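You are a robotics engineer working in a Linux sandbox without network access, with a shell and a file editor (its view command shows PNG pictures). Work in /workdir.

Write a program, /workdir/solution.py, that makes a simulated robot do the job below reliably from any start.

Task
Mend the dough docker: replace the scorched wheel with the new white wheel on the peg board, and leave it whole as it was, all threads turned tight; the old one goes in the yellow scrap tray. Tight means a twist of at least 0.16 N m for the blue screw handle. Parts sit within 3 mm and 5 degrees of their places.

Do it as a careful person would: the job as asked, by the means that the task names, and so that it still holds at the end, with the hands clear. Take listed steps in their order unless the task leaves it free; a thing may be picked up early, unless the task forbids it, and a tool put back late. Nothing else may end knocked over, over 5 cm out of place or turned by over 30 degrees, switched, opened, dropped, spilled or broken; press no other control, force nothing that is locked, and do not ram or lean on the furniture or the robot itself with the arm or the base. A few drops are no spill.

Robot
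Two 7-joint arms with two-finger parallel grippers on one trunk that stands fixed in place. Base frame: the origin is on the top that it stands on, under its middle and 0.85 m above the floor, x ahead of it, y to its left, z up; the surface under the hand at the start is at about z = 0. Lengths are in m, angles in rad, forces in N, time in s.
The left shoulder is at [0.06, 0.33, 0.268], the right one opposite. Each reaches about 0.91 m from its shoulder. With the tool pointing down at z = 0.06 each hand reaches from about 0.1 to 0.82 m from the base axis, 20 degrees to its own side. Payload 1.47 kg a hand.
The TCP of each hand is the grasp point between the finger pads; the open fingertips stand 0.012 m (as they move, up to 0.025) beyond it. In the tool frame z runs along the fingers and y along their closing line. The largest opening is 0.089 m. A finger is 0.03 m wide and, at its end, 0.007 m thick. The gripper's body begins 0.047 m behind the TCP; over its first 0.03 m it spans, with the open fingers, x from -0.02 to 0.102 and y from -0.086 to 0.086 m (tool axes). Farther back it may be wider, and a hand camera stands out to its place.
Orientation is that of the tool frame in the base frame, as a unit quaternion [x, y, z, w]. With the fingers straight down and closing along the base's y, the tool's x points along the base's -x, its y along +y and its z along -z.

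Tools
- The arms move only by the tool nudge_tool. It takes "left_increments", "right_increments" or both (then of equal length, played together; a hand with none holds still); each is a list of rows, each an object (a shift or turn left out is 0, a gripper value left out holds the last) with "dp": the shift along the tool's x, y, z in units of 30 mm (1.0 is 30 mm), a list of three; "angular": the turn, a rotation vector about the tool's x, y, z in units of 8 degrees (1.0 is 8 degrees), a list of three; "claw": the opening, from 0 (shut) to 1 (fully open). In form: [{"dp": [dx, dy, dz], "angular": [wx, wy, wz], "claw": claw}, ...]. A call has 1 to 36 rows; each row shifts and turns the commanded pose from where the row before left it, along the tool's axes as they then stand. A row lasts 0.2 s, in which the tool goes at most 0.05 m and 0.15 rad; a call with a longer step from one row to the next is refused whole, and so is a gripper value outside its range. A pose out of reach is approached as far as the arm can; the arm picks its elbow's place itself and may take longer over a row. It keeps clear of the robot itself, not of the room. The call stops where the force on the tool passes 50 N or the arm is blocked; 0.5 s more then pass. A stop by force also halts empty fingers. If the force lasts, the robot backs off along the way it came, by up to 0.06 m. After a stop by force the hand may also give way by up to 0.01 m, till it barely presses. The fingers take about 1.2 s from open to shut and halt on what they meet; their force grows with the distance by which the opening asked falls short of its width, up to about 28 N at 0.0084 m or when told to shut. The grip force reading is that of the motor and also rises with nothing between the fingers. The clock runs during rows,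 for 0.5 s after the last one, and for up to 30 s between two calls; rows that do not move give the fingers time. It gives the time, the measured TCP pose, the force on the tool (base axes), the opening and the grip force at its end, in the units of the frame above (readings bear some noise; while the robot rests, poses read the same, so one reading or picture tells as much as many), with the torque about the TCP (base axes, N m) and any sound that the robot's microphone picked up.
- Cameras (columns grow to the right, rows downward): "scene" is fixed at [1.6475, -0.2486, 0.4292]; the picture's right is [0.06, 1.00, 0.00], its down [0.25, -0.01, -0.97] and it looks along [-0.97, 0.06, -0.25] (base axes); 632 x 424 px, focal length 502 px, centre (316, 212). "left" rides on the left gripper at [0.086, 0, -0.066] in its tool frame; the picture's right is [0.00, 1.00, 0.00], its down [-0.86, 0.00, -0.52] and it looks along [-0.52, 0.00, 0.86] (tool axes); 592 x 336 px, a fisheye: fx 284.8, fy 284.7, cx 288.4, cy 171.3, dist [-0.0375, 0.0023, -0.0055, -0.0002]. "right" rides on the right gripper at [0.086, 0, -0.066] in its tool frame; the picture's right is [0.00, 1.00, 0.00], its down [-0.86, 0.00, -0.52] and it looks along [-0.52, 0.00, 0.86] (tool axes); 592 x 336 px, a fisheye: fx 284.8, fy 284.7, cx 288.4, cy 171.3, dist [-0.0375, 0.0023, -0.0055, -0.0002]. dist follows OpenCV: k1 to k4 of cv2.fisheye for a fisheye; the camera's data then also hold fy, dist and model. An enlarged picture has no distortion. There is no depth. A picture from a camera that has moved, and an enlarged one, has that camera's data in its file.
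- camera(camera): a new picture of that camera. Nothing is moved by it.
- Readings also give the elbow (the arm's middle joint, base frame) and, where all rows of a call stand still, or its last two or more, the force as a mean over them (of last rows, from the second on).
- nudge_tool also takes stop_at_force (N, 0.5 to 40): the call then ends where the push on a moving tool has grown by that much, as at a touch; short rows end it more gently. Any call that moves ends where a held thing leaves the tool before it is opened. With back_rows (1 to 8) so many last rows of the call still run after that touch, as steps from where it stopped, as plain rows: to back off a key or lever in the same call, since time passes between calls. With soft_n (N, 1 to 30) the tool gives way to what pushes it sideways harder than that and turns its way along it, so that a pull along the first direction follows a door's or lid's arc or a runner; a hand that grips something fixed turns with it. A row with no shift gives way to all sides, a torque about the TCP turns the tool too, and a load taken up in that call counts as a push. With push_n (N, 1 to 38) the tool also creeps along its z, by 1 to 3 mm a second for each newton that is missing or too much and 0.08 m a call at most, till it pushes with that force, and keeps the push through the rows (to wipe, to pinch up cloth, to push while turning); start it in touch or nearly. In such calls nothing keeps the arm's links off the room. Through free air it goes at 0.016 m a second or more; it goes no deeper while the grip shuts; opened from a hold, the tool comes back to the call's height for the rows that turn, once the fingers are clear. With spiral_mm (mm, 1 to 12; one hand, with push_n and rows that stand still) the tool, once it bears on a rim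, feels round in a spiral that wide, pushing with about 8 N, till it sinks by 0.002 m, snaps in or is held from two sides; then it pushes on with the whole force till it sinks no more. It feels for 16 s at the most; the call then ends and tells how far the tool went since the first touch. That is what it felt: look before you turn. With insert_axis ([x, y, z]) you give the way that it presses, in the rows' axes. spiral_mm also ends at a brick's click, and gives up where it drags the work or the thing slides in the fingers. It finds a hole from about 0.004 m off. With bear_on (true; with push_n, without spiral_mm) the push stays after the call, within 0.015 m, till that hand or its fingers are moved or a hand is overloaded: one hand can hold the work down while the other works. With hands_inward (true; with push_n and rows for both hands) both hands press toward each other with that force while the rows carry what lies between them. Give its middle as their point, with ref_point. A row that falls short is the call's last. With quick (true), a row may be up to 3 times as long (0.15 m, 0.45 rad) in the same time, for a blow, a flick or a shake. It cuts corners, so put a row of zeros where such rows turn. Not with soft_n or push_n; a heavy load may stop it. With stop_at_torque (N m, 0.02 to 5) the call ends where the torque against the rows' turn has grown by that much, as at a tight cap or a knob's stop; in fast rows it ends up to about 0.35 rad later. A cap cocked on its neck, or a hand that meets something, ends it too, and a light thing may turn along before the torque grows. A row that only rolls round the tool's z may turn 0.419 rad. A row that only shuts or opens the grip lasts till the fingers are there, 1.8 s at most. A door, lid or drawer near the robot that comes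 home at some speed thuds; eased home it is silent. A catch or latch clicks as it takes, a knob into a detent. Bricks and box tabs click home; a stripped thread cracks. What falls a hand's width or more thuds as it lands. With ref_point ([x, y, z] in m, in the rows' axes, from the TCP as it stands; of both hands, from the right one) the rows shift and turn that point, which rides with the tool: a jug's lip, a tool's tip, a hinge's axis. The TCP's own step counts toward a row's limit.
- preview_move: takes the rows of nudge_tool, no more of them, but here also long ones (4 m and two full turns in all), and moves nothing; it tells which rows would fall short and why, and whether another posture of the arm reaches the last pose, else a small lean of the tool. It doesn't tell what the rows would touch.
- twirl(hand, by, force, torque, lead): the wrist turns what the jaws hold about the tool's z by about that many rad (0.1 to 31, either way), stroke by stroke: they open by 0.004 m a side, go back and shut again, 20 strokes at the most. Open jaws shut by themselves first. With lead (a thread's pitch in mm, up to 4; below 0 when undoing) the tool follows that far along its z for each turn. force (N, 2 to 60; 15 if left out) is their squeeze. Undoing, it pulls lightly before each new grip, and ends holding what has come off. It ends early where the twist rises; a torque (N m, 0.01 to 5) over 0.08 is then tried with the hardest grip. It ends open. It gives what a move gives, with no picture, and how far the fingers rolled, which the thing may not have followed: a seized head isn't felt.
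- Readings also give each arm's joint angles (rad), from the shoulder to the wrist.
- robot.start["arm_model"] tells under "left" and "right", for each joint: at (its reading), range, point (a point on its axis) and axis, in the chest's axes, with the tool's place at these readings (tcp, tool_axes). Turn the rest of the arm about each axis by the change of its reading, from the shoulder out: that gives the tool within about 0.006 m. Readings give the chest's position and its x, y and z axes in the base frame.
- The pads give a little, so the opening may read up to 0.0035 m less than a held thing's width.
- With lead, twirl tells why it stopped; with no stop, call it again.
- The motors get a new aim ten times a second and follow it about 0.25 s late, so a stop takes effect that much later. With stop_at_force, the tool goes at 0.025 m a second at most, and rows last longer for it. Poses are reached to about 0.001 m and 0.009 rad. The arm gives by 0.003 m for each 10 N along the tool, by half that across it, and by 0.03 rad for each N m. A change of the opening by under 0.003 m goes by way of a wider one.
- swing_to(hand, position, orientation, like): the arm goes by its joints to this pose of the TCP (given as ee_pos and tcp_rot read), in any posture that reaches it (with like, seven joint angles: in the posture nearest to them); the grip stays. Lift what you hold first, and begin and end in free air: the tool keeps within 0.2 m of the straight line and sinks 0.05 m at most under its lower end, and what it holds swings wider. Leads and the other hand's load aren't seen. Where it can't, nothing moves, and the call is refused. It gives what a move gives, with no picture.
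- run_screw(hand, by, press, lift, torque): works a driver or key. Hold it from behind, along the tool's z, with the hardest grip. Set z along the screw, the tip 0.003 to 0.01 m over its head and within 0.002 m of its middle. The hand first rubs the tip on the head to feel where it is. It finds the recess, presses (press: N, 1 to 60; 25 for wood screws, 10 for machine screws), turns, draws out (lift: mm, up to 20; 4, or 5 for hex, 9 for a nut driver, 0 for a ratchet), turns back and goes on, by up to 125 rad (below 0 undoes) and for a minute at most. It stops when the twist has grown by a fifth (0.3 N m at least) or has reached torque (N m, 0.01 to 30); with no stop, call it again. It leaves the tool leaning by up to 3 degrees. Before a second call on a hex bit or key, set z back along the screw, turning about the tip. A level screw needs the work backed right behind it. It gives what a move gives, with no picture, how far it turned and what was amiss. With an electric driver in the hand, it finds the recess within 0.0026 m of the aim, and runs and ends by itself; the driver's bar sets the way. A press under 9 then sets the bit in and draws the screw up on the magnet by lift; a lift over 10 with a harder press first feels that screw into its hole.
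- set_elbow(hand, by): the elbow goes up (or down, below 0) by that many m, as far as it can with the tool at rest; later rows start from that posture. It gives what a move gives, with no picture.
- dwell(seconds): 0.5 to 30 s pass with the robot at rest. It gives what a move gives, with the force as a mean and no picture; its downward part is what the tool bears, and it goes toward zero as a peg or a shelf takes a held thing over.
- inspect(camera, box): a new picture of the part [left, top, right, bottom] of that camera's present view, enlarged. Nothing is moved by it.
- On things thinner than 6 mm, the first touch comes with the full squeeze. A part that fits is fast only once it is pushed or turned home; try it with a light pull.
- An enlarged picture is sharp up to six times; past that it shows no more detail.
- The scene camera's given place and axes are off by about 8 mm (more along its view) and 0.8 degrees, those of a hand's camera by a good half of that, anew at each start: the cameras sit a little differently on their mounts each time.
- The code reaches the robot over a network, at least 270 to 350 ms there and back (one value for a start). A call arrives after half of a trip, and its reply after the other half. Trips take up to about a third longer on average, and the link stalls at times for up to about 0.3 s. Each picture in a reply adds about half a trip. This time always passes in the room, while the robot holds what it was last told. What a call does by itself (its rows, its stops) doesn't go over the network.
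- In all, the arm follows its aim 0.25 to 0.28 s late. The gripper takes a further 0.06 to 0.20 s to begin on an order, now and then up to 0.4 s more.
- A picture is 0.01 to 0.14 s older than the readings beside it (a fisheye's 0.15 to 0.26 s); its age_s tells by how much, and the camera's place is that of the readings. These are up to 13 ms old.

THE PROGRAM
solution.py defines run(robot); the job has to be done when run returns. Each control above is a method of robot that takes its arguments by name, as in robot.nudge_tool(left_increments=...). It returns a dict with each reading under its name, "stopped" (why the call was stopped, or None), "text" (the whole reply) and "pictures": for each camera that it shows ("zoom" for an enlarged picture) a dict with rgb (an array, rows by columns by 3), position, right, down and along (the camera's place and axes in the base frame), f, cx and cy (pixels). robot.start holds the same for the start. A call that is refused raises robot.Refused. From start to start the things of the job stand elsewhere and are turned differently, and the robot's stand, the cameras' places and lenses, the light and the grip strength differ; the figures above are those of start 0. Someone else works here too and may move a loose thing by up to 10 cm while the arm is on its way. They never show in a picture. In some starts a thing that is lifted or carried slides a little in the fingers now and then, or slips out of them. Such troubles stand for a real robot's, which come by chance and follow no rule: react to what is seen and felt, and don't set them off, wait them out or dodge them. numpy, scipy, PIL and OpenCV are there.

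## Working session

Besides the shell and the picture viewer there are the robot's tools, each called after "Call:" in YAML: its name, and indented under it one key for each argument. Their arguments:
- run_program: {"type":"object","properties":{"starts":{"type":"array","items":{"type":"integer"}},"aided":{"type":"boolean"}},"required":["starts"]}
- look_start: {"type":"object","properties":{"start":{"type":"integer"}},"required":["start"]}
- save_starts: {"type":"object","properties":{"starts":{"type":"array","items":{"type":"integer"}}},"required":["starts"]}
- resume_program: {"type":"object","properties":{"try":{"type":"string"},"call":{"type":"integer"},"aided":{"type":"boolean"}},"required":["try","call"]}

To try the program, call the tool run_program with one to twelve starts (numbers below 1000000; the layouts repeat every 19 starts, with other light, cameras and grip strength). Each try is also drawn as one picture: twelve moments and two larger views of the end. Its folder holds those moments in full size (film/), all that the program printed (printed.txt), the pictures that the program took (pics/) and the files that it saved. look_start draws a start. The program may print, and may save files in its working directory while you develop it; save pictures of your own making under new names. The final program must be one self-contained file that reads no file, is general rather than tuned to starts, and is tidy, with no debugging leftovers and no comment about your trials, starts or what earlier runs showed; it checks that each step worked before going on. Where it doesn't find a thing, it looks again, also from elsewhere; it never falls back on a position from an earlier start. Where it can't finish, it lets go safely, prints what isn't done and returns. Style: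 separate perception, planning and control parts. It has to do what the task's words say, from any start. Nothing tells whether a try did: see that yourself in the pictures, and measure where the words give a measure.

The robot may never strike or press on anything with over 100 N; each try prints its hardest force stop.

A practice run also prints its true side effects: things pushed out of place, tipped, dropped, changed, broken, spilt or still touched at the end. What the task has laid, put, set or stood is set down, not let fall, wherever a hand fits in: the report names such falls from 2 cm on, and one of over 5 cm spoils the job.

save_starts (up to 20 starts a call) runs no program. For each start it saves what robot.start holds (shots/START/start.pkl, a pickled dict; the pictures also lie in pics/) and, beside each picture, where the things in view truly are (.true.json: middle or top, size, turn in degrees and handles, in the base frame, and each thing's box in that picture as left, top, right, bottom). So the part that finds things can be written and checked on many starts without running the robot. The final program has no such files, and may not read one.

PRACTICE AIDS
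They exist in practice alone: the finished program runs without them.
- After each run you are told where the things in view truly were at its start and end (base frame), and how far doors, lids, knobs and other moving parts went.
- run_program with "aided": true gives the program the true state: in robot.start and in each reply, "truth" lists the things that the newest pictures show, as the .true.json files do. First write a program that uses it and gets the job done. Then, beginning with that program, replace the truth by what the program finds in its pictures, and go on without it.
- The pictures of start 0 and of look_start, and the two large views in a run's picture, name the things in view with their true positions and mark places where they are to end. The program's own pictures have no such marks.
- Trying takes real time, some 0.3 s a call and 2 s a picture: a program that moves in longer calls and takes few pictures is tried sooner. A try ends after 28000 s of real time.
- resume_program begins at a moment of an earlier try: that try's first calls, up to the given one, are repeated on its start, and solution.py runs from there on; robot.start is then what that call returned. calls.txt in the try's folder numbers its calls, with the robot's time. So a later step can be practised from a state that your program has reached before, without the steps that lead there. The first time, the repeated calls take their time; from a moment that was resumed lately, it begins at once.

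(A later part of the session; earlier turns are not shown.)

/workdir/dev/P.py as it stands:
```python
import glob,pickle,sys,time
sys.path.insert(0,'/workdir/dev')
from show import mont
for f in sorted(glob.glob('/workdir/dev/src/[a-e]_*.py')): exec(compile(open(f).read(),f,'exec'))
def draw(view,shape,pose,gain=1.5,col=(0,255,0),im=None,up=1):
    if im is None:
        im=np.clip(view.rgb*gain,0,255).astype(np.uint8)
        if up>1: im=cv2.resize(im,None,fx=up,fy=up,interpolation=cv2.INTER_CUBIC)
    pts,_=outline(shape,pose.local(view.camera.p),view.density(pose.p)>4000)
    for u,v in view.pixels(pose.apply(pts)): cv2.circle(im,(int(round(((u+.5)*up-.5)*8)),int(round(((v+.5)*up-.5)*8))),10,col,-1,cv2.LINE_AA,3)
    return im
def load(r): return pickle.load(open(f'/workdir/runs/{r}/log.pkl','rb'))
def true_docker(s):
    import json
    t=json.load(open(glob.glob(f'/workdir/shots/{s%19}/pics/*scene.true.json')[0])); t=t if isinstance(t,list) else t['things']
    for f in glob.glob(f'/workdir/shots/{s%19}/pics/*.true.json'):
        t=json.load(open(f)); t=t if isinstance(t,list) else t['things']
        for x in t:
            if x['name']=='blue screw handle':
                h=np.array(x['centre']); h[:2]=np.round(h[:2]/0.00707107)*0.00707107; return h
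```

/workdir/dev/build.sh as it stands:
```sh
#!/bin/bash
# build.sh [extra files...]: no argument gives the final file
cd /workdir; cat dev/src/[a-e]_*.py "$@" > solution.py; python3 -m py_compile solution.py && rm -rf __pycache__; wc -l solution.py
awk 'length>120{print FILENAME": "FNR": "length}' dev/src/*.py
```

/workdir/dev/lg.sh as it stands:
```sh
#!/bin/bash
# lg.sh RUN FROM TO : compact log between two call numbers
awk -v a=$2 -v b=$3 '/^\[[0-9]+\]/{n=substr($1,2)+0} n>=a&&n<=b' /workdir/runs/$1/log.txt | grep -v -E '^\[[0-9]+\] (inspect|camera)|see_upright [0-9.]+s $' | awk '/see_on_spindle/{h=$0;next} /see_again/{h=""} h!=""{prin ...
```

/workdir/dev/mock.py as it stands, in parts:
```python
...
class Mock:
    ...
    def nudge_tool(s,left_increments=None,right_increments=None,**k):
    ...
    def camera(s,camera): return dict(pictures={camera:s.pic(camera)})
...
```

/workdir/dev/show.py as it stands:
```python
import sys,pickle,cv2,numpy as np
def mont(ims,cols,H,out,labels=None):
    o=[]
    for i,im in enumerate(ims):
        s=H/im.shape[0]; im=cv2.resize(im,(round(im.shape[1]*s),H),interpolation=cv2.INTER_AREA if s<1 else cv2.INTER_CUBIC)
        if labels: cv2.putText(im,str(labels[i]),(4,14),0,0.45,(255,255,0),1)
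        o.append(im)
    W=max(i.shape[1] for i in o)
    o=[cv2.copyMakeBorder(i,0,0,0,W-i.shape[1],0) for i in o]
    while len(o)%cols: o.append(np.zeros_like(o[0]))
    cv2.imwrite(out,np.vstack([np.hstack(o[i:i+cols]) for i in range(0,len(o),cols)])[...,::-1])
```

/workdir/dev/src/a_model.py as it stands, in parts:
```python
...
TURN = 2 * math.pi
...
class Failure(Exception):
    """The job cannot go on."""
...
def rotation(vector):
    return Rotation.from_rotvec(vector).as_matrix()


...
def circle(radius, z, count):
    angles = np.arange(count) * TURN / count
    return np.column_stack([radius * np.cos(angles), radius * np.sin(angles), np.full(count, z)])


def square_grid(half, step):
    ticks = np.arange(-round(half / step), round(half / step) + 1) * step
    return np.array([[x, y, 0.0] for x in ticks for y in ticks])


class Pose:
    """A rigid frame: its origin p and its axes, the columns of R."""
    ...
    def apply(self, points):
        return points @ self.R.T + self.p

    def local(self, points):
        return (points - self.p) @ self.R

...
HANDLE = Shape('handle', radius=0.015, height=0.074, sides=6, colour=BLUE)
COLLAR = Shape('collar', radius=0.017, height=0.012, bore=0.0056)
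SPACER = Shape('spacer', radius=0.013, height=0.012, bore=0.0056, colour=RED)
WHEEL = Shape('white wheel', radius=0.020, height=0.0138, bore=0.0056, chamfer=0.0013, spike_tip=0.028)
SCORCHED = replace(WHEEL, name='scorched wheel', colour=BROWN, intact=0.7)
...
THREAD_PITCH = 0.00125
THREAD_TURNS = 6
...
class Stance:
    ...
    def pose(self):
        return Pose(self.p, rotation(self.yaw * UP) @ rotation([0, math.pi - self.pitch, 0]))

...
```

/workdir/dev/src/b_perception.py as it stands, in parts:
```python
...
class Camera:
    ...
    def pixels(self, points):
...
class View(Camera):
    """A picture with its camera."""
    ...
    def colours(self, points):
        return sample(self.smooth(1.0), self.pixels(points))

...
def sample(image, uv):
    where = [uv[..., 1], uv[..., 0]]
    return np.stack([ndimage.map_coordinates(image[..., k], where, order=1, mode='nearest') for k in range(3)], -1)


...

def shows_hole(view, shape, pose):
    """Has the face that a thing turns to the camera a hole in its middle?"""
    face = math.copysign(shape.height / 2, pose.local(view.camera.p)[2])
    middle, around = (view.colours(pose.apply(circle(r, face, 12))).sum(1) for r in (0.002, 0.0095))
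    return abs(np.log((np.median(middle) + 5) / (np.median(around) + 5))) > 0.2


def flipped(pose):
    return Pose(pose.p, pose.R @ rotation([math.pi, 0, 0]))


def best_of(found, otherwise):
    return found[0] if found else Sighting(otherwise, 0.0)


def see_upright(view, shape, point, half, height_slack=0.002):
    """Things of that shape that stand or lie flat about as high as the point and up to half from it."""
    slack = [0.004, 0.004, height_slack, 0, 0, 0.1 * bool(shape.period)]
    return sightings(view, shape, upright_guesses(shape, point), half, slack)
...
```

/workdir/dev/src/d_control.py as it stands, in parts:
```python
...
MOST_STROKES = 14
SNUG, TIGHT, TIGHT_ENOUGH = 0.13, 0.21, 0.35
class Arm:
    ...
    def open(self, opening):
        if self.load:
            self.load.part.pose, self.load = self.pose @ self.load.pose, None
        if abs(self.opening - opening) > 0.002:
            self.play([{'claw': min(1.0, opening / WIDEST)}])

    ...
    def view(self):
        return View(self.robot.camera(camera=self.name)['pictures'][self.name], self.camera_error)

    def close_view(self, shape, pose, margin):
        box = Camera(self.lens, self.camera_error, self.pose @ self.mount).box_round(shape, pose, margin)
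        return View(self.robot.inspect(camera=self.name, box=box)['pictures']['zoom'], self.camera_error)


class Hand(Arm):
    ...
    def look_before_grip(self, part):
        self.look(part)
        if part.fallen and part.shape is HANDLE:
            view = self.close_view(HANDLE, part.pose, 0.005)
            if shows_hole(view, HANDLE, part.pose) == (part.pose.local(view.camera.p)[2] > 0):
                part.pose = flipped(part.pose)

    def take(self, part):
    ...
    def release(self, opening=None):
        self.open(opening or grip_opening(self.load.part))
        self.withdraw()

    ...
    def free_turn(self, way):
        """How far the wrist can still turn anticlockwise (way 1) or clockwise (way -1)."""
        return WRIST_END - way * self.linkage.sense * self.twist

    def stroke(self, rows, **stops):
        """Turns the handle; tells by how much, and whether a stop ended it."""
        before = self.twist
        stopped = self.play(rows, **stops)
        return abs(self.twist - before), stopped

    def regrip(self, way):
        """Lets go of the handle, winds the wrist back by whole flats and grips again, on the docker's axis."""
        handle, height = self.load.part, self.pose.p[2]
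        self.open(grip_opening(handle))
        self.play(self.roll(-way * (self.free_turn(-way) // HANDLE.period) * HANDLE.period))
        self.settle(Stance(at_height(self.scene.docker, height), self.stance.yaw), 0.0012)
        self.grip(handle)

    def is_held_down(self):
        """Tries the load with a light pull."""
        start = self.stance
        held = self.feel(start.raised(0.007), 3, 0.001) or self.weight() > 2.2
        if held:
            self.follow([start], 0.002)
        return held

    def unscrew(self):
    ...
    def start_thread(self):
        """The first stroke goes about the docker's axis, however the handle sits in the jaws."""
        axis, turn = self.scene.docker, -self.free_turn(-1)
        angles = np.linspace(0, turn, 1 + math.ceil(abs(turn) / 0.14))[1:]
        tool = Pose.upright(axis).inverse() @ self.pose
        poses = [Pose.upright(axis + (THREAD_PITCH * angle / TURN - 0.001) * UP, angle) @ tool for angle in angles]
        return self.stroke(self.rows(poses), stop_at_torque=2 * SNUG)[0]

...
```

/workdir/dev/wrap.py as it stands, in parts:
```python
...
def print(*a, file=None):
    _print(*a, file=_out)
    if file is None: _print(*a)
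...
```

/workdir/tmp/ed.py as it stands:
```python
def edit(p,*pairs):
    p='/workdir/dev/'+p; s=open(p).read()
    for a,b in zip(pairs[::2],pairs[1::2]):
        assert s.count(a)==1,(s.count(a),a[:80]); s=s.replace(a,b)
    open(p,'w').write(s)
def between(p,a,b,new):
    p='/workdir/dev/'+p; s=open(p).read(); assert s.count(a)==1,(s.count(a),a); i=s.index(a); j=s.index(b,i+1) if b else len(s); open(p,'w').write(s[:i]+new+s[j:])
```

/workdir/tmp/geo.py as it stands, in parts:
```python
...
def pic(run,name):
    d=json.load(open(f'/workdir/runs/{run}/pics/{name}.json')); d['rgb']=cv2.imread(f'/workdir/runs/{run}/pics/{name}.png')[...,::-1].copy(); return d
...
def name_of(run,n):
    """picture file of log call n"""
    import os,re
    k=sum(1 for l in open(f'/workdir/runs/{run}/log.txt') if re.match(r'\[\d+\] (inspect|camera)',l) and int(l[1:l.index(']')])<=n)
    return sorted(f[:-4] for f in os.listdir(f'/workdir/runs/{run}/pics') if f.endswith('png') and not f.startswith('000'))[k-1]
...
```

```bash
cd /workdir; cat runs/012_start31/log.txt | cut -c1-220 | tail -40; ls runs/012_start31; cat dev/mock.py
```

```text
calls.txt
film
film.png
printed.txt
solution.py
import P, json, random, traceback
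from P import *
class Refused(Exception): pass
class T:
    def __init__(s,shape,pose): s.shape,s.pose=shape,pose
class Mock:
    Refused=Refused
    def __init__(s,n,slip=0,seed=0,verbose=False):
        s.start=pickle.load(open(f'/workdir/shots/{n}/start.pkl','rb')); s.v=verbose; s.rng=np.random.default_rng(seed); s.slip=slip
        s.d=true_docker(n); st=s.start
        chest=Pose(st['chest position'],np.array(st['chest axes']).T)
        s.L={a:Linkage(st['arm_model'][a],chest) for a in('left','right')}
        s.pose={a:Pose(st[a+'_ee_pos'],Rotation.from_quat(st[a+'_tcp_rot']).as_matrix()) for a in s.L}
        s.q={a:np.array(st[a+'_joint angles']) for a in s.L}; s.w={a:0.089 for a in s.L}; s.held={a:None for a in s.L}
        tr=[x for f in glob.glob(f'/workdir/shots/{n}/pics/*.true.json') for x in json.load(open(f))['things']]
        nw=[x for x in tr if x['name']=='white wheel' and x['centre'][2]<0.05][0]
        s.things=[T(sh,Pose.upright(at_height(s.d,z),135*DEG)) for sh,z in ((HANDLE,HANDLE_HEIGHT),)+STACK[:3]+((SCORCHED,0.1823),)]
        s.things+=[T(WHEEL,Pose.upright(nw['centre'],nw['yaw']*DEG)),T(TRAY,Pose.upright(at_height(s.d+[0.134,-0.149,0],0.0125),135*DEG))]
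        s.board=np.array(nw['centre']); s.turns=6.0; s.clock=0; s.calls=0; s.pics=0; s.tq=0; s.short=0; s.swings=0; s.drops=[]
    def reply(s,stopped=None,**k):
        r=dict(stopped=stopped,**k); s.calls+=1
        for a in s.L:
            r.update({a+'_ee_pos':s.pose[a].p,a+'_tcp_rot':Rotation.from_matrix(s.pose[a].R).as_quat(),a+'_joint angles':s.q[a].copy(),a+'_gripper_width':s.w[a],a+'_contact_force':[0,0,0],a+'_torque':[0,0,s.tq]})
        return r
    def floor(s,t):
        p=t.pose.p
        if level_distance(p,s.d)<0.004:
            if t.shape is HANDLE: return 0.237 if s.turns<=0 else 0
            return max([0.1754]+[o.pose.p[2]+o.shape.height/2 for o in s.things if o is not t and level_distance(o.pose.p,s.d)<0.004 and o.pose.p[2]<p[2]])
        return 0.004 if level_distance(p,s.things[-1].pose.p)<0.04 else 0
    def nudge_tool(s,left_increments=None,right_increments=None,**k):
        a='left' if left_increments else 'right'; rows=left_increments or right_increments; assert 1<=len(rows)<=36; s.clock+=0.85
        for row in rows:
            dp=np.array(row.get('dp',[0,0,0]))*0.03; w=np.array(row.get('angular',[0,0,0]))*8*DEG
            assert np.linalg.norm(dp)<=0.05 and (np.linalg.norm(w)<=0.15 or (np.linalg.norm(w[:2])<1e-9 and abs(w[2])<=0.419)),(dp,w)
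        for row in rows:
            dp=np.array(row.get('dp',[0,0,0]))*0.03; w=np.array(row.get('angular',[0,0,0]))*8*DEG; s.clock+=0.2
            old=s.pose[a]; new=old@Pose(dp,rotation(w)); st=Stance.of(new); L=s.L[a]
            if np.any(dp) or np.any(w):
                q7=s.q[a][6]+wrap(L.twist(st)-s.q[a][6]); q=L.solve(Stance(st.p,st.yaw,st.pitch))
                if q is None:
                    lim=L.limits.copy(); L.limits=lim*[[1],[1],[1],[1],[1],[1],[9]]; q=L.solve(st); L.limits=lim
                    if q is None: print('   (hard reach',a,np.round(st.p,3),round(st.yaw/DEG),round(st.pitch/DEG),')') if s.v else 0; s.short+=0.01; q=s.q[a].copy(); q[6]=q7
                q[6]=q7+wrap(q[6]-q7)
                if abs(q[6])>3.05: s.short+=1; return s.reply(**{a+' hand out of reach':1})
                h=s.held[a]
                if h:
                    t,rel=h; np_=new@rel; threaded=t.shape is HANDLE and level_distance(t.pose.p,s.d)<0.004 and t.pose.p[2]<0.2755
                    if threaded:
                        dy=wrap(np_.yaw-t.pose.yaw); 
                        if s.turns>0 and abs(dy)<1e-3 and np_.p[2]>t.pose.p[2]+5e-4: assert 'stop_at_force' in k; return s.reply('force')
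                        s.turns=max(0,s.turns-dy/TURN); s.tq=0.26*(s.turns>5.99)
                    low=np_.apply(t.shape.corners)[:,2].min()
                    if np_.p[2]<t.pose.p[2]-1e-4 and low<s.floor(t)-0.0005 and not (threaded and abs(dy)>1e-3):
                        assert 'stop_at_force' in k,('crash',t.shape.name,np_.p,low); return s.reply('force')
                    t.pose=np_
                s.pose[a]=new; s.q[a]=q
                low=new.apply(np.vstack([finger_points(s.w[a]),BODY_POINTS]))[:,2].min()
                if low<-0.002:
                    assert 'stop_at_force' in k,('table',low); return s.reply('force')
                if h and s.tq and 'stop_at_torque' in k and dy<0: return s.reply('torque')
                if h and np.linalg.norm(dp)>0.015 and s.rng.random()<s.slip:
                    s.held[a]=None; s.w[a]=0
                    while True:
                        p=t.pose.p+s.rng.normal(0,0.04,3)
                        if (p-s.d)[:2]@[.707,.707]<0.06 and level_distance(p,s.d)>0.04+t.shape.reach*(3 if t.shape is HANDLE else 1) and all(level_distance(p,o.pose.p)>o.shape.reach+t.shape.reach+0.01 for o in s.things if o is not t): break
                    t.pose=Pose.on_side(at_height(p,t.shape.width/2),s.rng.uniform(0,TURN)) if (t.shape is HANDLE or s.rng.random()<0.6) and not t.shape.spike_tip else Pose.upright(at_height(p,t.shape.height/2),s.rng.uniform(0,TURN))
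                    s.drops.append((t.shape.name,np.round(p[:2]-s.d[:2],2).tolist(),round(heading(t.pose.R[:,2])/DEG) if t.pose.tilt>1 else None)); return s.reply('the held thing left the tool')
            if 'claw' in row:
                s.clock+=0.8
                if row['claw']==0:
                    t=min(s.things[:-1],key=lambda t:np.linalg.norm(t.pose.p-new.apply(np.array([0,0,0.02]))))
                    if np.linalg.norm(t.pose.p-new.p)<0.04: s.held[a]=(t,new.inverse()@t.pose); s.w[a]=t.shape.width
                    else: s.w[a]=0
                else:
                    if s.held[a]:
                        t=s.held[a][0]
                        if t.shape is HANDLE and t.pose.tilt>80*DEG: t.pose=Pose.on_side(at_height(t.pose.p,.013),heading(t.pose.R[:,2]))
                        elif level_distance(t.pose.p,s.d)>0.004:
                            assert t.pose.tilt<(8 if t.shape is HANDLE else 51)*DEG and (t.shape is not HANDLE or t.pose.R[2,2]>0)
                            t.pose=Pose.upright(at_height(t.pose.p,s.floor(t)+t.shape.height/2),t.pose.yaw)
                            if s.v: print('   put',t.shape.name,np.round(t.pose.p,3),a,round(Stance.of(new).yaw/DEG),round(Stance.of(new).pitch/DEG))
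                    s.held[a]=None; s.w[a]=row['claw']*0.089; s.tq=0
        return s.reply()
    def swing_to(s,hand,position,orientation,like):
        s.pose[hand]=Pose(position,Rotation.from_quat(orientation).as_matrix()); s.q[hand]=np.array(like); s.clock+=2; s.swings+=1
        if s.held[hand]: s.held[hand][0].pose=s.pose[hand]@s.held[hand][1]
        return s.reply()
    def pic(s,a):
        p=dict(s.start['pictures'][a]); m=Pose(s.start[a+'_ee_pos'],Rotation.from_quat(s.start[a+'_tcp_rot']).as_matrix()).inverse()@Camera(p,np.zeros(6)).given; c=s.pose[a]@m
        p.update(position=c.p,right=c.R[:,0],down=c.R[:,1],along=c.R[:,2]); s.pics+=1; return p
    def camera(s,camera): return dict(pictures={camera:s.pic(camera)})
    def inspect(s,camera,box): assert 0<=box[0]<box[2]<=592 and 0<=box[1]<box[3]<=336,box; return dict(pictures=dict(zoom=s.pic(camera)))
def patch(m):
    def sightings(view,shape,guesses,half,slack,axes=None,places=3,tries=2):
        o=[]
        for t in m.things:
            if t.shape==shape and view.shows(t.pose.p) and (t.pose.tilt>1)==(guesses[0].tilt>1) and any(level_distance(t.pose.p,g.p)<half*1.2+0.002 and abs(t.pose.p[2]-g.p[2])<0.005 for g in guesses):
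                o.append(Sighting(Pose.upright(t.pose.p,t.pose.yaw%(shape.period or 1)) if t.pose.tilt<1 else Pose.on_side(t.pose.p,heading(t.pose.R[:,2])%math.pi),0.8))
        return o
    P.sightings=sightings
    def near(view,shape,pose,half=0,depth=0):
        t=[t for t in m.things if t.shape==shape and np.linalg.norm(t.pose.p-pose.p)<0.015 and view.shows(t.pose.p)]
        return Sighting(Pose(t[0].pose.p,pose.R),0.8) if t else Sighting(pose,0)
    P.see_near=near
    P.see_any_way=lambda view,shape,point,half: best_of(P.see_dropped(view,shape,point,half),Pose.upright(point))
    def in_hand(view,shape,tool,exp):
        rel=[h for h in m.held.values() if h][0][1]; assert view.shows((tool@rel).p); return Sighting(exp,0.8)
    P.see_in_hand=in_hand
    P.calibrated=lambda views,shape,pose,slack:(Sighting(min((t.pose for t in m.things),key=lambda p:np.linalg.norm(p.p-pose.p)),0.8),np.zeros(6))
    P.spikes_present=lambda v,sh,pose:np.array([round((a*DEG-pose.yaw)/(30*DEG))%12 for a in (45,105,135,225,255,315)])
    P.shows_hole=lambda v,sh,pose: sh is not HANDLE or m.things[0].pose.local(v.camera.p)[2]<0
    P.is_bare_round=lambda *a:True
    def bare(view,pts):
        g=pts[...,:2]; br=m.d[:2]+[-0.198,-0.212]; u=np.array([math.cos(147*DEG),math.sin(147*DEG)])
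        b=view.shows(pts)&((g-m.d[:2])@[.707,.707]<0.08)&(np.linalg.norm(g-br-np.clip((g-br)@u,-.105,.105)[...,None]*u,axis=-1)>0.03)
        for p,r in [(m.d,0.07),(m.board,0.055),(m.things[-1].pose.p,0.08),([0,0],0.08),([.06,.33],0.09),([.06,-.33],0.09)]: b&=level_distance(pts,p)>r
        return b
    P.looks_bare=bare
def trial(n,slip=0,seed=0,v=False):
    m=Mock(n,slip,seed,v); patch(m); t=time.time()
    import io,contextlib
    buf=io.StringIO()
    with contextlib.redirect_stdout(sys.stdout if v else buf):
        try: P.run(m)
        except Exception: print(traceback.format_exc(limit=-3))
    out=[l for l in buf.getvalue().split('\n') if l and 'slipped' not in l]
    print(n,seed,f'sim {m.clock:.0f} calls {m.calls} pics {m.pics} swings {m.swings} short {m.short:.2f} cpu {time.time()-t:.0f}',m.drops,out)
if __name__=='__main__':
    a=sys.argv
    if a[1]=='v': trial(int(a[2]),float(a[3]),int(a[4]),True)
    else:
        for n in range(int(a[1]),int(a[2])): trial(n%19,float(a[3]),n)cat: runs/012_start31/log.txt: No such file or directory
```

```bash
cd /workdir; cat runs/012_start31/printed.txt | head -30; grep -E '^\[68\]' runs/011_start31/log.txt; cat > solution.py <<'EOF'
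import numpy as np
def run(robot):
    def go(tag, rows, **k):
        r = robot.nudge_tool(left_increments=rows, **k)
        f = r.get('left_mean force', r['left_contact_force'])
        print(tag, 'z %.4f q7 %.0f w %.4f fz %.1f tz %.2f' % (r['left_ee_pos'][2], np.degrees(r['left_joint angles'][6]), r['left_gripper_width'], f[2], r['left_torque'][2]), (r['stopped'] or '')[:30])
        return r
    up = lambda mm: {'dp': [0, 0, -mm / 30]}
    def roll(deg, step=20):
        n = int(np.ceil(abs(deg) / step))
        return [{'dp': [0, 0, -deg / n / 360 * 1.25 / 30], 'angular': [0, 0, -deg / n / 8]}] * n
    z0 = go('rest', [{}] * 3)['left_ee_pos'][2]
    go('in', roll(-180), stop_at_torque=0.12); go(' hold', [{}] * 2)
    go('out', roll(170), stop_at_torque=0.12); go(' hold', [{}] * 2)
    for k in range(4):
        r = go('turn', roll(15, 5), stop_at_torque=0.12); r2 = go(' hold', [{}] * 2)
        if r['stopped']: break
    r = go('pull', [up(1)] * 7, stop_at_force=3); r = go('hold', [{}] * 4)
EOF
```

```text
rest z 0.2983 q7 91 w 0.0263 fz 0.1 tz -0.04 
pull z 0.2983 q7 91 w 0.0263 fz -0.6 tz -0.02 stopped in row 4 (left hand): 
hold z 0.2983 q7 91 w 0.0263 fz -0.1 tz -0.02 
back z 0.2983 q7 91 w 0.0263 fz -0.1 tz 0.03 
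turn z 0.2983 q7 94 w 0.0263 fz -1.2 tz 0.01 stopped in row 2 (left hand): 
 hold z 0.2983 q7 94 w 0.0263 fz 0.2 tz 0.01 
pull z 0.2983 q7 94 w 0.0263 fz -0.5 tz 0.02 stopped in row 4 (left hand): 
hold z 0.2983 q7 94 w 0.0263 fz -0.1 tz 0.01 
[68] 958/182 l grip._nudge n1 p 0.6086 0.0572 0.2988 y-117 p-0 w 0.0262 f -0.2 -0.1 0.2 tz -0.01 q 0.4 0.5 0.1 1.1 -0.0 1.5 1.6  
```

Call:
resume_program:
  try: "011_start31"
  call: 68
  aided: true

```text
start 31: the program ran to its end; ended at 207 s after 15 calls; force stops 0; side effects: docker handle is still touched; picture: runs/013_start31/film.png
truly, at the start (base frame, m): white wheel middle [0.608, 0.057, 0.105], turned 135.0 degrees; red spacer middle [0.608, 0.057, 0.118], turned 135.0 degrees; white wheel middle [0.608, 0.057, 0.131], turned 135.0 degrees; red spacer middle [0.608, 0.057, 0.144], turned 135.0 degrees; white wheel middle [0.608, 0.057, 0.157], turned 135.0 degrees; red spacer middle [0.608, 0.057, 0.169], turned 135.0 degrees; white wheel middle [0.437, 0.087, 0.027], turned 138.0 degrees; red spacer middle [0.608, 0.057, 0.195], turned 135.0 degrees; white wheel middle [0.608, 0.057, 0.208], turned 135.0 degrees; steel collar middle [0.608, 0.057, 0.221], turned 135.0 degrees; blue screw handle middle [0.608, 0.057, 0.267], turned 135.0 degrees; scorched wheel middle [0.608, 0.057, 0.182], turned 135.0 degrees; docker scrap top [0.742, -0.092, 0.004], turned 135.0 degrees
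truly, at the end (base frame, m): white wheel middle [0.608, 0.057, 0.105], turned 137.0 degrees; red spacer middle [0.608, 0.057, 0.118], turned 137.0 degrees; white wheel middle [0.608, 0.057, 0.131], turned 137.0 degrees; red spacer middle [0.608, 0.057, 0.144], turned 137.0 degrees; white wheel middle [0.608, 0.057, 0.157], turned 137.0 degrees; red spacer middle [0.608, 0.057, 0.169], turned 137.0 degrees; white wheel middle [0.437, 0.087, 0.027], turned 138.0 degrees; red spacer middle [0.608, 0.057, 0.195], turned 137.0 degrees; white wheel middle [0.608, 0.057, 0.208], turned 137.0 degrees; steel collar middle [0.608, 0.057, 0.221], turned 137.0 degrees; blue screw handle middle [0.609, 0.056, 0.281], turned -66.0 degrees; scorched wheel middle [0.608, 0.057, 0.182], turned 137.0 degrees; docker scrap top [0.742, -0.092, 0.004], turned 135.0 degrees; docker spindle middle [0.608, 0.057, 0.128], turned 137.0 degrees; peg board middle [0.437, 0.087, 0.015], turned 138.0 degrees; yellow scrap tray middle [0.742, -0.092, 0.013], turned 135.0 degrees
rest z 0.2983 q7 91 w 0.0263 fz 0.1 tz -0.04 
in z 0.2977 q7 -82 w 0.0263 fz -0.6 tz -0.01 
 hold z 0.2977 q7 -82 w 0.0263 fz -0.2 tz 0.04 
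out z 0.2982 q7 81 w 0.0263 fz -0.7 tz 0.00 
 hold z 0.2982 q7 81 w 0.0263 fz 0.4 tz -0.01 
turn z 0.2982 q7 95 w 0.0263 fz 0.7 tz 0.01 
 hold z 0.2982 q7 95 w 0.0263 fz -0.0 tz -0.01 
turn z 0.2982 q7 110 w 0.0263 fz 0.4 tz -0.03 
 hold z 0.2982 q7 110 w 0.0263 fz 0.1 tz -0.03 
turn z 0.2982 q7 124 w 0.0263 fz -0.4 tz -0.03 
 hold z 0.2982 q7 124 w 0.0263 fz -0.1 tz 0.00 
turn z 0.2983 q7 138 w 0.0263 fz -0.5 tz -0.01 
 hold z 0.2983 q7 138 w 0.0263 fz 0.3 tz 0.02 
pull z 0.3046 q7 138 w 0.0263 fz -1.1 tz -0.02 
hold z 0.3053 q7 138 w 0.0260 fz -0.6 tz 0.00
```

```bash
cd /workdir/tmp; python3 - <<'EOF'
from ed import *
between('src/d_control.py','    def unscrew(self):','    def start_thread(self):','''    def unscrew(self):
        """Turns the handle off. One that has only just caught the thread binds, so it is first turned on a little."""
        handle, to_go = self.load.part, (THREAD_TURNS - 0.5) * TURN
        if handle.pose.p[2] - handle.seat.p[2] > THREAD_TURNS * THREAD_PITCH / 2:
            self.regrip(-1)
            to_go = self.stroke(self.roll(-TURN / 2, -THREAD_PITCH / 2), stop_at_torque=SNUG)[0] / 2
        for _ in range(MOST_STROKES):
            turn = self.free_turn(1)
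            to_go -= self.stroke(self.roll(turn, THREAD_PITCH * turn / TURN))[0]
            if to_go < 0 and not self.is_held_down():
                return
            self.regrip(1)
        self.release()
        raise Failure('the handle does not come off')

''')
EOF
cd /workdir; dev/build.sh; cat dev/P.py; grep -n -B3 shows_hole runs/01[01]*/log.txt | grep -E 'shows_hole|inspect' | sed -E 's/runs\/01._start//; s/\/log.txt[-:][0-9]+[-:]/ /' | awk '/inspect/{n=$2;next}{print $1,n,$NF}' | tr '\n' ';'
```

```text
1746 solution.py
import glob,pickle,sys,time
sys.path.insert(0,'/workdir/dev')
from show import mont
for f in sorted(glob.glob('/workdir/dev/src/[a-e]_*.py')): exec(compile(open(f).read(),f,'exec'))
def draw(view,shape,pose,gain=1.5,col=(0,255,0),im=None,up=1):
    if im is None:
        im=np.clip(view.rgb*gain,0,255).astype(np.uint8)
        if up>1: im=cv2.resize(im,None,fx=up,fy=up,interpolation=cv2.INTER_CUBIC)
    pts,_=outline(shape,pose.local(view.camera.p),view.density(pose.p)>4000)
    for u,v in view.pixels(pose.apply(pts)): cv2.circle(im,(int(round(((u+.5)*up-.5)*8)),int(round(((v+.5)*up-.5)*8))),10,col,-1,cv2.LINE_AA,3)
    return im
def load(r): return pickle.load(open(f'/workdir/runs/{r}/log.pkl','rb'))
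def true_docker(s):
    import json
    t=json.load(open(glob.glob(f'/workdir/shots/{s%19}/pics/*scene.true.json')[0])); t=t if isinstance(t,list) else t['things']
    for f in glob.glob(f'/workdir/shots/{s%19}/pics/*.true.json'):
        t=json.load(open(f)); t=t if isinstance(t,list) else t['things']
        for x in t:
            if x['name']=='blue screw handle':
                h=np.array(x['centre']); h[:2]=np.round(h[:2]/0.00707107)*0.00707107; return h
19  True;25  True;27  True;28 [67] False;28 [70] False;28 [70] True;28 [70] True;29 [70] True;29 [70] True;29 [70] True;29 [70] True;30 [73] True;30 [92] False;30 [95] False;30 [95] True;30 [95] True;30 [95] True;32 [95] True;33 [95] True;33 [95] True;33 [301] False;33 [377] True;33 [399] False;33 [416] False;34 [416] True;35 [86] False;35 [89] False;35 [103] True;35 [106] False;35 [122] False;36 [122] True;36 [122] True;36 [315] False;36 [318] False;36 [340] False;36 [383] False;36 [400] False;37 [266] True;37 [282] True;37 [299] True;37 [316] True;37 [333] False;37 [348] False;
```

```bash
cd /workdir/tmp; cat > hole.py <<'EOF'
from geo import *
import os
SH={s.name:s for s in (HANDLE,COLLAR,SPACER,WHEEL,SCORCHED)}
def samples():
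    out=[]
    for run in sorted(os.listdir('/workdir/runs')):
        f=f'/workdir/runs/{run}/rec.pkl'
        if not os.path.exists(f) or run<'010': continue
        for name,n,a,truth in pickle.load(open(f,'rb')):
            if name=='shows_hole':
                out.append((run,n,View(pic(run,name_of(run,n)),a[0]),SH[a[1]],Pose(*a[2])))
    return out
if __name__=='__main__':
    ims=[];labs=[]
    for run,n,v,sh,pose in samples():
        if sh is not HANDLE: continue
        eye=pose.local(v.camera.p); face=math.copysign(sh.height/2,eye[2])
        g=np.linspace(-0.018,0.018,150); X,Y=np.meshgrid(g,g)
        im=np.clip(sample(v.rgb,v.pixels(pose.apply(np.stack([X,Y,0*X+face],-1))))*1.7,0,255).astype(np.uint8)
        ang=math.degrees(math.asin(abs(eye[2]-face)/np.linalg.norm(eye-[0,0,face])))*np.sign((eye[2]-face)*face)
        ims.append(im); labs.append(f'{run[-2:]}:{n} {ang:.0f}')
    mont(ims,8,150,'/workdir/tmp/a.png',labs); print(labs)
EOF
python3 hole.py
```

```text
['28:67 12', '28:70 42', '30:73 9', '30:92 10', '30:95 41', '33:301 43', '33:377 24', '33:399 45', '33:416 43', '35:86 11', '35:89 42', '35:103 41', '35:106 43', '35:122 41', '36:315 -7', '36:318 -5', '36:340 42', '36:383 41', '36:400 42', '37:266 14', '37:282 12', '37:299 12', '37:316 12', '37:333 44', '37:348 44']
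```

View /workdir/tmp/a.png

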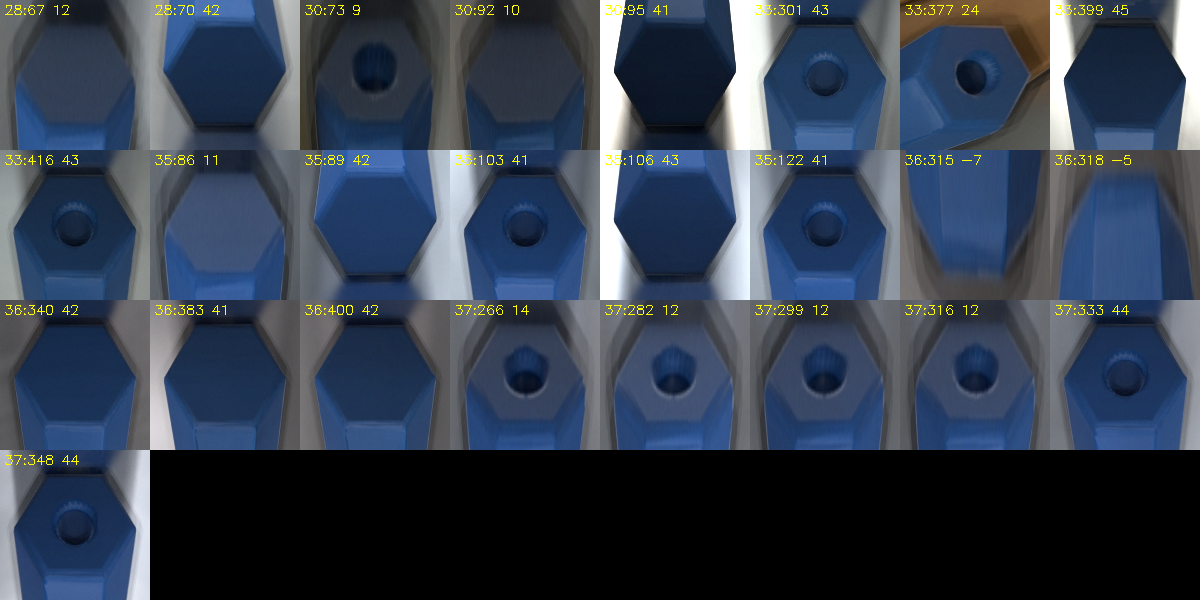

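```bash
cd /workdir/tmp; cat > hole2.py <<'EOF'
from hole import *
for run,n,v,sh,pose in samples():
    face=math.copysign(sh.height/2,pose.local(v.camera.p)[2])
    pts=square_grid(0.0075,0.0005); pts=pts[np.linalg.norm(pts,axis=1)<0.0076]+[0,0,face]
    b=np.log(v.colours(pose.apply(pts)).sum(1)+15)
    A=np.column_stack([pts[:,:2],np.ones(len(pts))]); r=b-A@np.linalg.lstsq(A,b,rcond=None)[0]
    print(f'{run[-2:]}:{n} {sh.name[:6]} {np.ptp(np.percentile(b,[5,95])):.2f} {np.ptp(np.percentile(r,[3,97])):.2f} {r.std():.3f}',end=' | ')
EOF
python3 hole2.py
```

```text
19:106 white  1.69 1.92 0.572 | 25:226 white  1.58 1.73 0.580 | 27:178 scorch 0.95 1.00 0.313 | 28:67 handle 0.06 0.03 0.009 | 28:70 handle 0.09 0.03 0.009 | 28:147 spacer 1.51 1.69 0.488 | 28:164 spacer 1.52 1.73 0.491 | 29:158 white  1.55 1.72 0.526 | 29:176 white  1.67 1.72 0.644 | 29:245 scorch 1.66 1.73 0.592 | 29:269 scorch 1.74 1.84 0.530 | 30:73 handle 0.74 0.89 0.243 | 30:92 handle 0.08 0.04 0.010 | 30:95 handle 0.11 0.06 0.016 | 30:169 spacer 1.42 1.54 0.471 | 30:239 white  1.70 2.01 0.618 | 30:253 white  2.00 2.43 0.648 | 32:258 spacer 1.40 1.51 0.440 | 33:87 collar 1.68 1.79 0.530 | 33:200 white  1.49 1.65 0.539 | 33:301 handle 0.59 0.69 0.170 | 33:377 handle 0.99 1.02 0.324 | 33:399 handle 0.14 0.05 0.014 | 33:416 handle 0.64 0.73 0.172 | 34:122 spacer 2.00 2.17 0.536 | 35:86 handle 0.04 0.03 0.007 | 35:89 handle 0.04 0.03 0.007 | 35:103 handle 0.74 0.86 0.203 | 35:106 handle 0.10 0.04 0.010 | 35:122 handle 0.71 0.74 0.174 | 36:238 white  1.50 1.63 0.547 | 36:273 collar 1.83 2.00 0.600 | 36:315 handle 0.15 0.14 0.040 | 36:318 handle 0.16 0.09 0.026 | 36:340 handle 0.10 0.04 0.011 | 36:383 handle 0.13 0.04 0.010 | 36:400 handle 0.13 0.04 0.010 | 37:266 handle 1.02 1.05 0.318 | 37:282 handle 0.89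 0.94 0.278 | 37:299 handle 0.89 0.95 0.281 | 37:316 handle 0.81 0.86 0.252 | 37:333 handle 0.59 0.69 0.171 | 37:348 handle 0.57 0.78 0.172 | 
```

```bash
cd /workdir; dev/lg.sh 011_start36 300 345 150 | grep -v -E 'follow|open\.' | head -50
```

```text
 see_again handle q 0.92 p .4290 .1805 .0368 yaw 90 err -0.0 -0.5 -0.2 yaw -0
303 l grip._nudge n1 p .4301 .1799 .0620 y90 w .0259 f -0.1 -0.2 0.2 tz 0.01  
304 l feel._nudge n15 p .4301 .1793 .1375 y90 w .0259 f 0.0 -0.4 -0.2 tz 0.01  
== put_on_spindle left
DROP handle at .4595 .1594 .1664 rel -0.149 0.104 0.166
Trying again: the handle slipped out of the left hand.
== recover handle
== search handle
 see_upright ['handle q 0.42 p .5296 .1080 .0370 yaw 44 err 18.6 -3.0 24.0 yaw 26 ttilt 90', 'handle q 0.34 p .5254 .1086 .0370 tilt 0.0 yaw 32 err 14
 see_dropped ['handle q 0.78 p .5133 .1083 .0113 tilt 90.0 yaw -102 err 2.3 -2.7 -1.7 yaw 0 ttilt 90', 'handle q 0.78 p .5133 .1083 .0113 tilt 90.0 ya
 see_dropped ['handle q 0.90 p .5110 .1105 .0125 tilt 90.0 yaw -102 err -0.0 -0.5 -0.5 yaw 0 ttilt 90', 'handle q 0.56 p .5110 .1102 .0134 tilt 90.0 y
 see_any_way handle q 0.90 p .5110 .1105 .0125 tilt 90.0 yaw -102 err -0.0 -0.5 -0.5 yaw 0 ttilt 90
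== take handle
 see_again handle q 0.88 p .5115 .1106 .0131 tilt 89.3 yaw -102 err 0.5 -0.4 0.1 yaw -0 ttilt 90
 shows_hole False
 see_again handle q 0.88 p .5115 .1110 .0128 tilt 89.2 yaw -102 err 0.5 -0.0 -0.2 yaw 0 ttilt 90
 shows_hole False
319 l feel._nudge n16 p .5111 .1105 .0300 y168 p-45 w .0428 f 0.1 -0.7 -0.7 tz -0.03  
 see_again handle q 0.67 p .5113 .1107 .0119 tilt 89.2 yaw -102 err 0.3 -0.3 -1.1 yaw 0 ttilt 90
324 l grip._nudge n1 p .5120 .1107 .0297 y168 p-45 w .0301 f 0.1 -0.1 0.2 tz 0.00  
325 l feel._nudge n16 p .5114 .1111 .1042 y168 p-45 w .0301 f 0.4 -0.6 -0.8 tz 0.00  
== park left left
 see_in_hand handle q 0.63 p -.0131 -.0010 .0109 tilt 88.1 yaw -22 err 0.1 -0.9 0.6 yaw -1 ttilt 89 slid 0.0 -1.0 -1.3
 is_bare_round True
333 l feel._nudge n5 p .4318 .1817 .0377 y-112 p-43 w .0301 f 0.5 0.1 -0.7 tz -0.03  
334 l feel._nudge n11 p .4316 .1815 .0304 y-112 p-44 w .0301 f -0.5 0.2 0.5 tz 0.01 STOP F 
 see_again handle q 0.89 p .4306 .1804 .0122 tilt 89.6 yaw 158 err -0.4 -0.6 -0.8 yaw -0 ttilt 90
== take handle
 see_again handle q 0.82 p .4309 .1805 .0136 tilt 89.0 yaw 158 err -0.1 -0.5 0.6 yaw -0 ttilt 90
 shows_hole False
341 l feel._nudge n15 p .4413 .2035 .0299 y-112 p30 w .0428 f -0.9 0.4 -0.4 tz 0.02  
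 see_again handle q 0.85 p .4303 .1797 .0133 tilt 89.8 yaw 158 err -0.7 -1.3 0.3 yaw -0 ttilt 90
```

```bash
cd /workdir/tmp; python3 - <<'EOF'
from ed import *
between('src/b_perception.py','def shows_hole(view, shape, pose):','def flipped(pose):','''def shows_hole(view, shape, pose):
    """Has the face that a thing turns to the camera a hole in its middle?"""
    face = math.copysign(shape.height / 2, pose.local(view.camera.p)[2])
    middle = np.vstack([circle(radius, face, 24) for radius in np.arange(0.001, 0.0075, 0.0005)])
    dark, bright = np.percentile(view.colours(pose.apply(middle)).sum(1) + 15, [5, 95])
    return bright > 1.38 * dark


def with_hole_down(view, pose):
    """The handle's pose with z toward its closed end, where the camera sees one of its ends."""
    eye = pose.local(view.camera.p)
    sees_end = abs(eye[2]) - HANDLE.height / 2 > 0.1 * np.linalg.norm(eye)
    if sees_end and shows_hole(view, HANDLE, pose) == (eye[2] > 0):
        return Pose(pose.p, pose.R @ rotation([math.pi, 0, 0]))
    return pose


''')
between('src/b_perception.py','def flipped(pose):','def best_of(','')
edit('src/d_control.py','''            view = self.close_view(HANDLE, part.pose, 0.005)
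            if shows_hole(view, HANDLE, part.pose) == (part.pose.local(view.camera.p)[2] > 0):
                part.pose = flipped(part.pose)
''','''            part.pose = with_hole_down(self.close_view(HANDLE, part.pose, 0.005), part.pose)
''')
EOF
python3 - <<'EOF'
from hole import *
print([(f'{r[-2:]}:{n}',int(shows_hole(v,sh,p))) for r,n,v,sh,p in samples() if sh is HANDLE], all(shows_hole(v,sh,p) for r,n,v,sh,p in samples() if sh is not HANDLE))
EOF
cd /workdir; grep -n -i -E 'other arm' runs/011_start3[57]/log.txt | cut -c1-420 | head -8; cat runs/011_start35/printed.txt runs/011_start37/printed.txt; grep -E ' r (stretch|swing)' runs/011_start35/log.txt | head -3 | cut -c1-200
```

```text
[('28:67', 0), ('28:70', 0), ('30:73', 1), ('30:92', 0), ('30:95', 0), ('33:301', 1), ('33:377', 1), ('33:399', 0), ('33:416', 1), ('35:86', 0), ('35:89', 0), ('35:103', 1), ('35:106', 0), ('35:122', 1), ('36:315', 0), ('36:318', 0), ('36:340', 0), ('36:383', 0), ('36:400', 0), ('37:266', 1), ('37:282', 1), ('37:299', 1), ('37:316', 1), ('37:333', 1), ('37:348', 1)] True
runs/011_start35/log.txt:196:[130] 1300/349 l follow._nudge n19 p 0.3304 -0.1439 0.2990 y-129 p-55 w 0.0301 f -1.1 -0.3 -0.2 tz -0.01 q 1.9 0.9 -1.0 1.1 -0.2 1.8 1.9  ['left hand out of reach, approached as far as the arm can: row 10 (row 10: the arm would meet the other arm; short by 0.001 m and 0.052 rad)']
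runs/011_start35/log.txt:198:[131] 1302/350 l follow._nudge n10 p 0.3303 -0.1432 0.3054 y-129 p-53 w 0.0301 f -0.6 -0.3 -0.5 tz -0.01 q 1.9 0.9 -0.9 1.1 -0.2 1.8 1.9  ['left hand out of reach, approached as far as the arm can: row 1 (row 1: the arm would meet the other arm; short by 0.01 m and 0.07 rad)']
runs/011_start35/log.txt:199:[132] 1305/352 l follow._nudge n7 p 0.3304 -0.1432 0.3067 y-129 p-53 w 0.0301 f 0.4 -0.1 -0.4 tz 0.00 q 1.9 0.9 -0.9 1.1 -0.2 1.8 1.9  ['left hand out of reach, approached as far as the arm can: row 1 (row 1: the arm would meet the other arm; short by 0.023 m and 0.0 rad)']
runs/011_start35/log.txt:202:[133] 1307/353 l follow._nudge n6 p 0.3304 -0.1432 0.3067 y-129 p-53 w 0.0301 f -0.6 0.2 -1.0 tz -0.01 q 1.9 0.9 -0.9 1.1 -0.2 1.8 1.9  ['left hand out of reach, approached as far as the arm can: row 1 (row 1: the arm would meet the other arm; short by 0.019 m and 0.0 rad)']
runs/011_start35/log.txt:207:[135] 1315/357 l follow._nudge n8 p 0.3290 -0.1425 0.2764 y-123 p-46 w 0.0301 f -1.3 0.4 -0.5 tz 0.02 q 1.9 1.1 -1.4 1.1 0.3 1.9 1.7  ['left hand out of reach, approached as far as the arm can: row 2 (row 2: the arm would meet the other arm; short by 0.016 m and 0.087 rad)']
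runs/011_start35/log.txt:212:[138] 1322/361 l follow._nudge n6 p 0.3299 -0.1428 0.2783 y-123 p-46 w 0.0428 f 0.6 0.5 0.1 tz -0.02 q 1.9 1.1 -1.4 1.0 0.3 1.9 1.7  ['left hand out of reach, approached as far as the arm can: row 1 (row 1: the arm would meet the other arm; short by 0.018 m and 0.0 rad)']
runs/011_start35/log.txt:214:[139] 1324/362 l follow._nudge n8 p 0.3294 -0.1427 0.2776 y-123 p-46 w 0.0428 f 0.5 0.2 0.2 tz -0.02 q 1.9 1.1 -1.4 1.0 0.3 1.9 1.7  ['left hand out of reach, approached as far as the arm can: row 1 (row 1: the arm would meet the other arm; short by 0.023 m and 0.105 rad)']
runs/011_start35/log.txt:216:[140] 1326/363 l follow._nudge n9 p 0.3294 -0.1427 0.2776 y-123 p-46 w 0.0428 f -0.7 0.7 0.1 tz -0.01 q 1.9 1.1 -1.4 1.0 0.3 1.9 1.7  ['left hand out of reach, approached as far as the arm can: row 1 (row 1: the arm would meet the other arm; short by 0.022 m and 0.122 rad)']
Trying again: the handle slipped out of the left hand.
Trying again: the handle slipped out of the left hand.
Trying again: the handle slipped out of the left hand.
Trying again: the left hand cannot rise.
Trying again: the handle slipped out of the left hand.
Trying again: the left hand cannot rise.
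Trying again: the left hand cannot rise.
Trying again: the left hand cannot rise.
Trying again: the left hand cannot rise.
Trying again: the left hand cannot rise.
Stopped: the handle gives too much trouble. Not done: taking off the parts above the scorched wheel; putting the scorched wheel in the tray; putting the new wheel and the other rings on; screwing the handle tight.
While letting go: the left hand cannot rise.
159 calls, 1364 s
Trying again: the collar slipped out of the left hand.
Trying again: the handle slipped out of the left hand.
Trying again: the handle slipped out of the left hand.
Trying again: the handle slipped out of the left hand.
Trying again: the handle slipped out of the left hand.
Trying again: the left hand does not come to its place.
Trying again: the left hand does not come to its place.
Trying again: the left hand does not come to its place.
Trying again: the left hand does not come to its place.
Trying again: the left hand does not come to its place.
Trying again: the left hand does not come to its place.
Stopped: the handle gives too much trouble. Not done: screwing the handle tight.
While letting go: the left hand does not come to its place.
417 calls, 2347 s
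[1] 42/16 r stretch.swing n0 p 0.2599 -0.3597 0.4297 y-64 p-0 w 0.0888 f 0.7 0.0 -0.1 tz 0.00 q -0.1 -0.8 -0.0 2.1 -0.0 1.9 -2.2  
```

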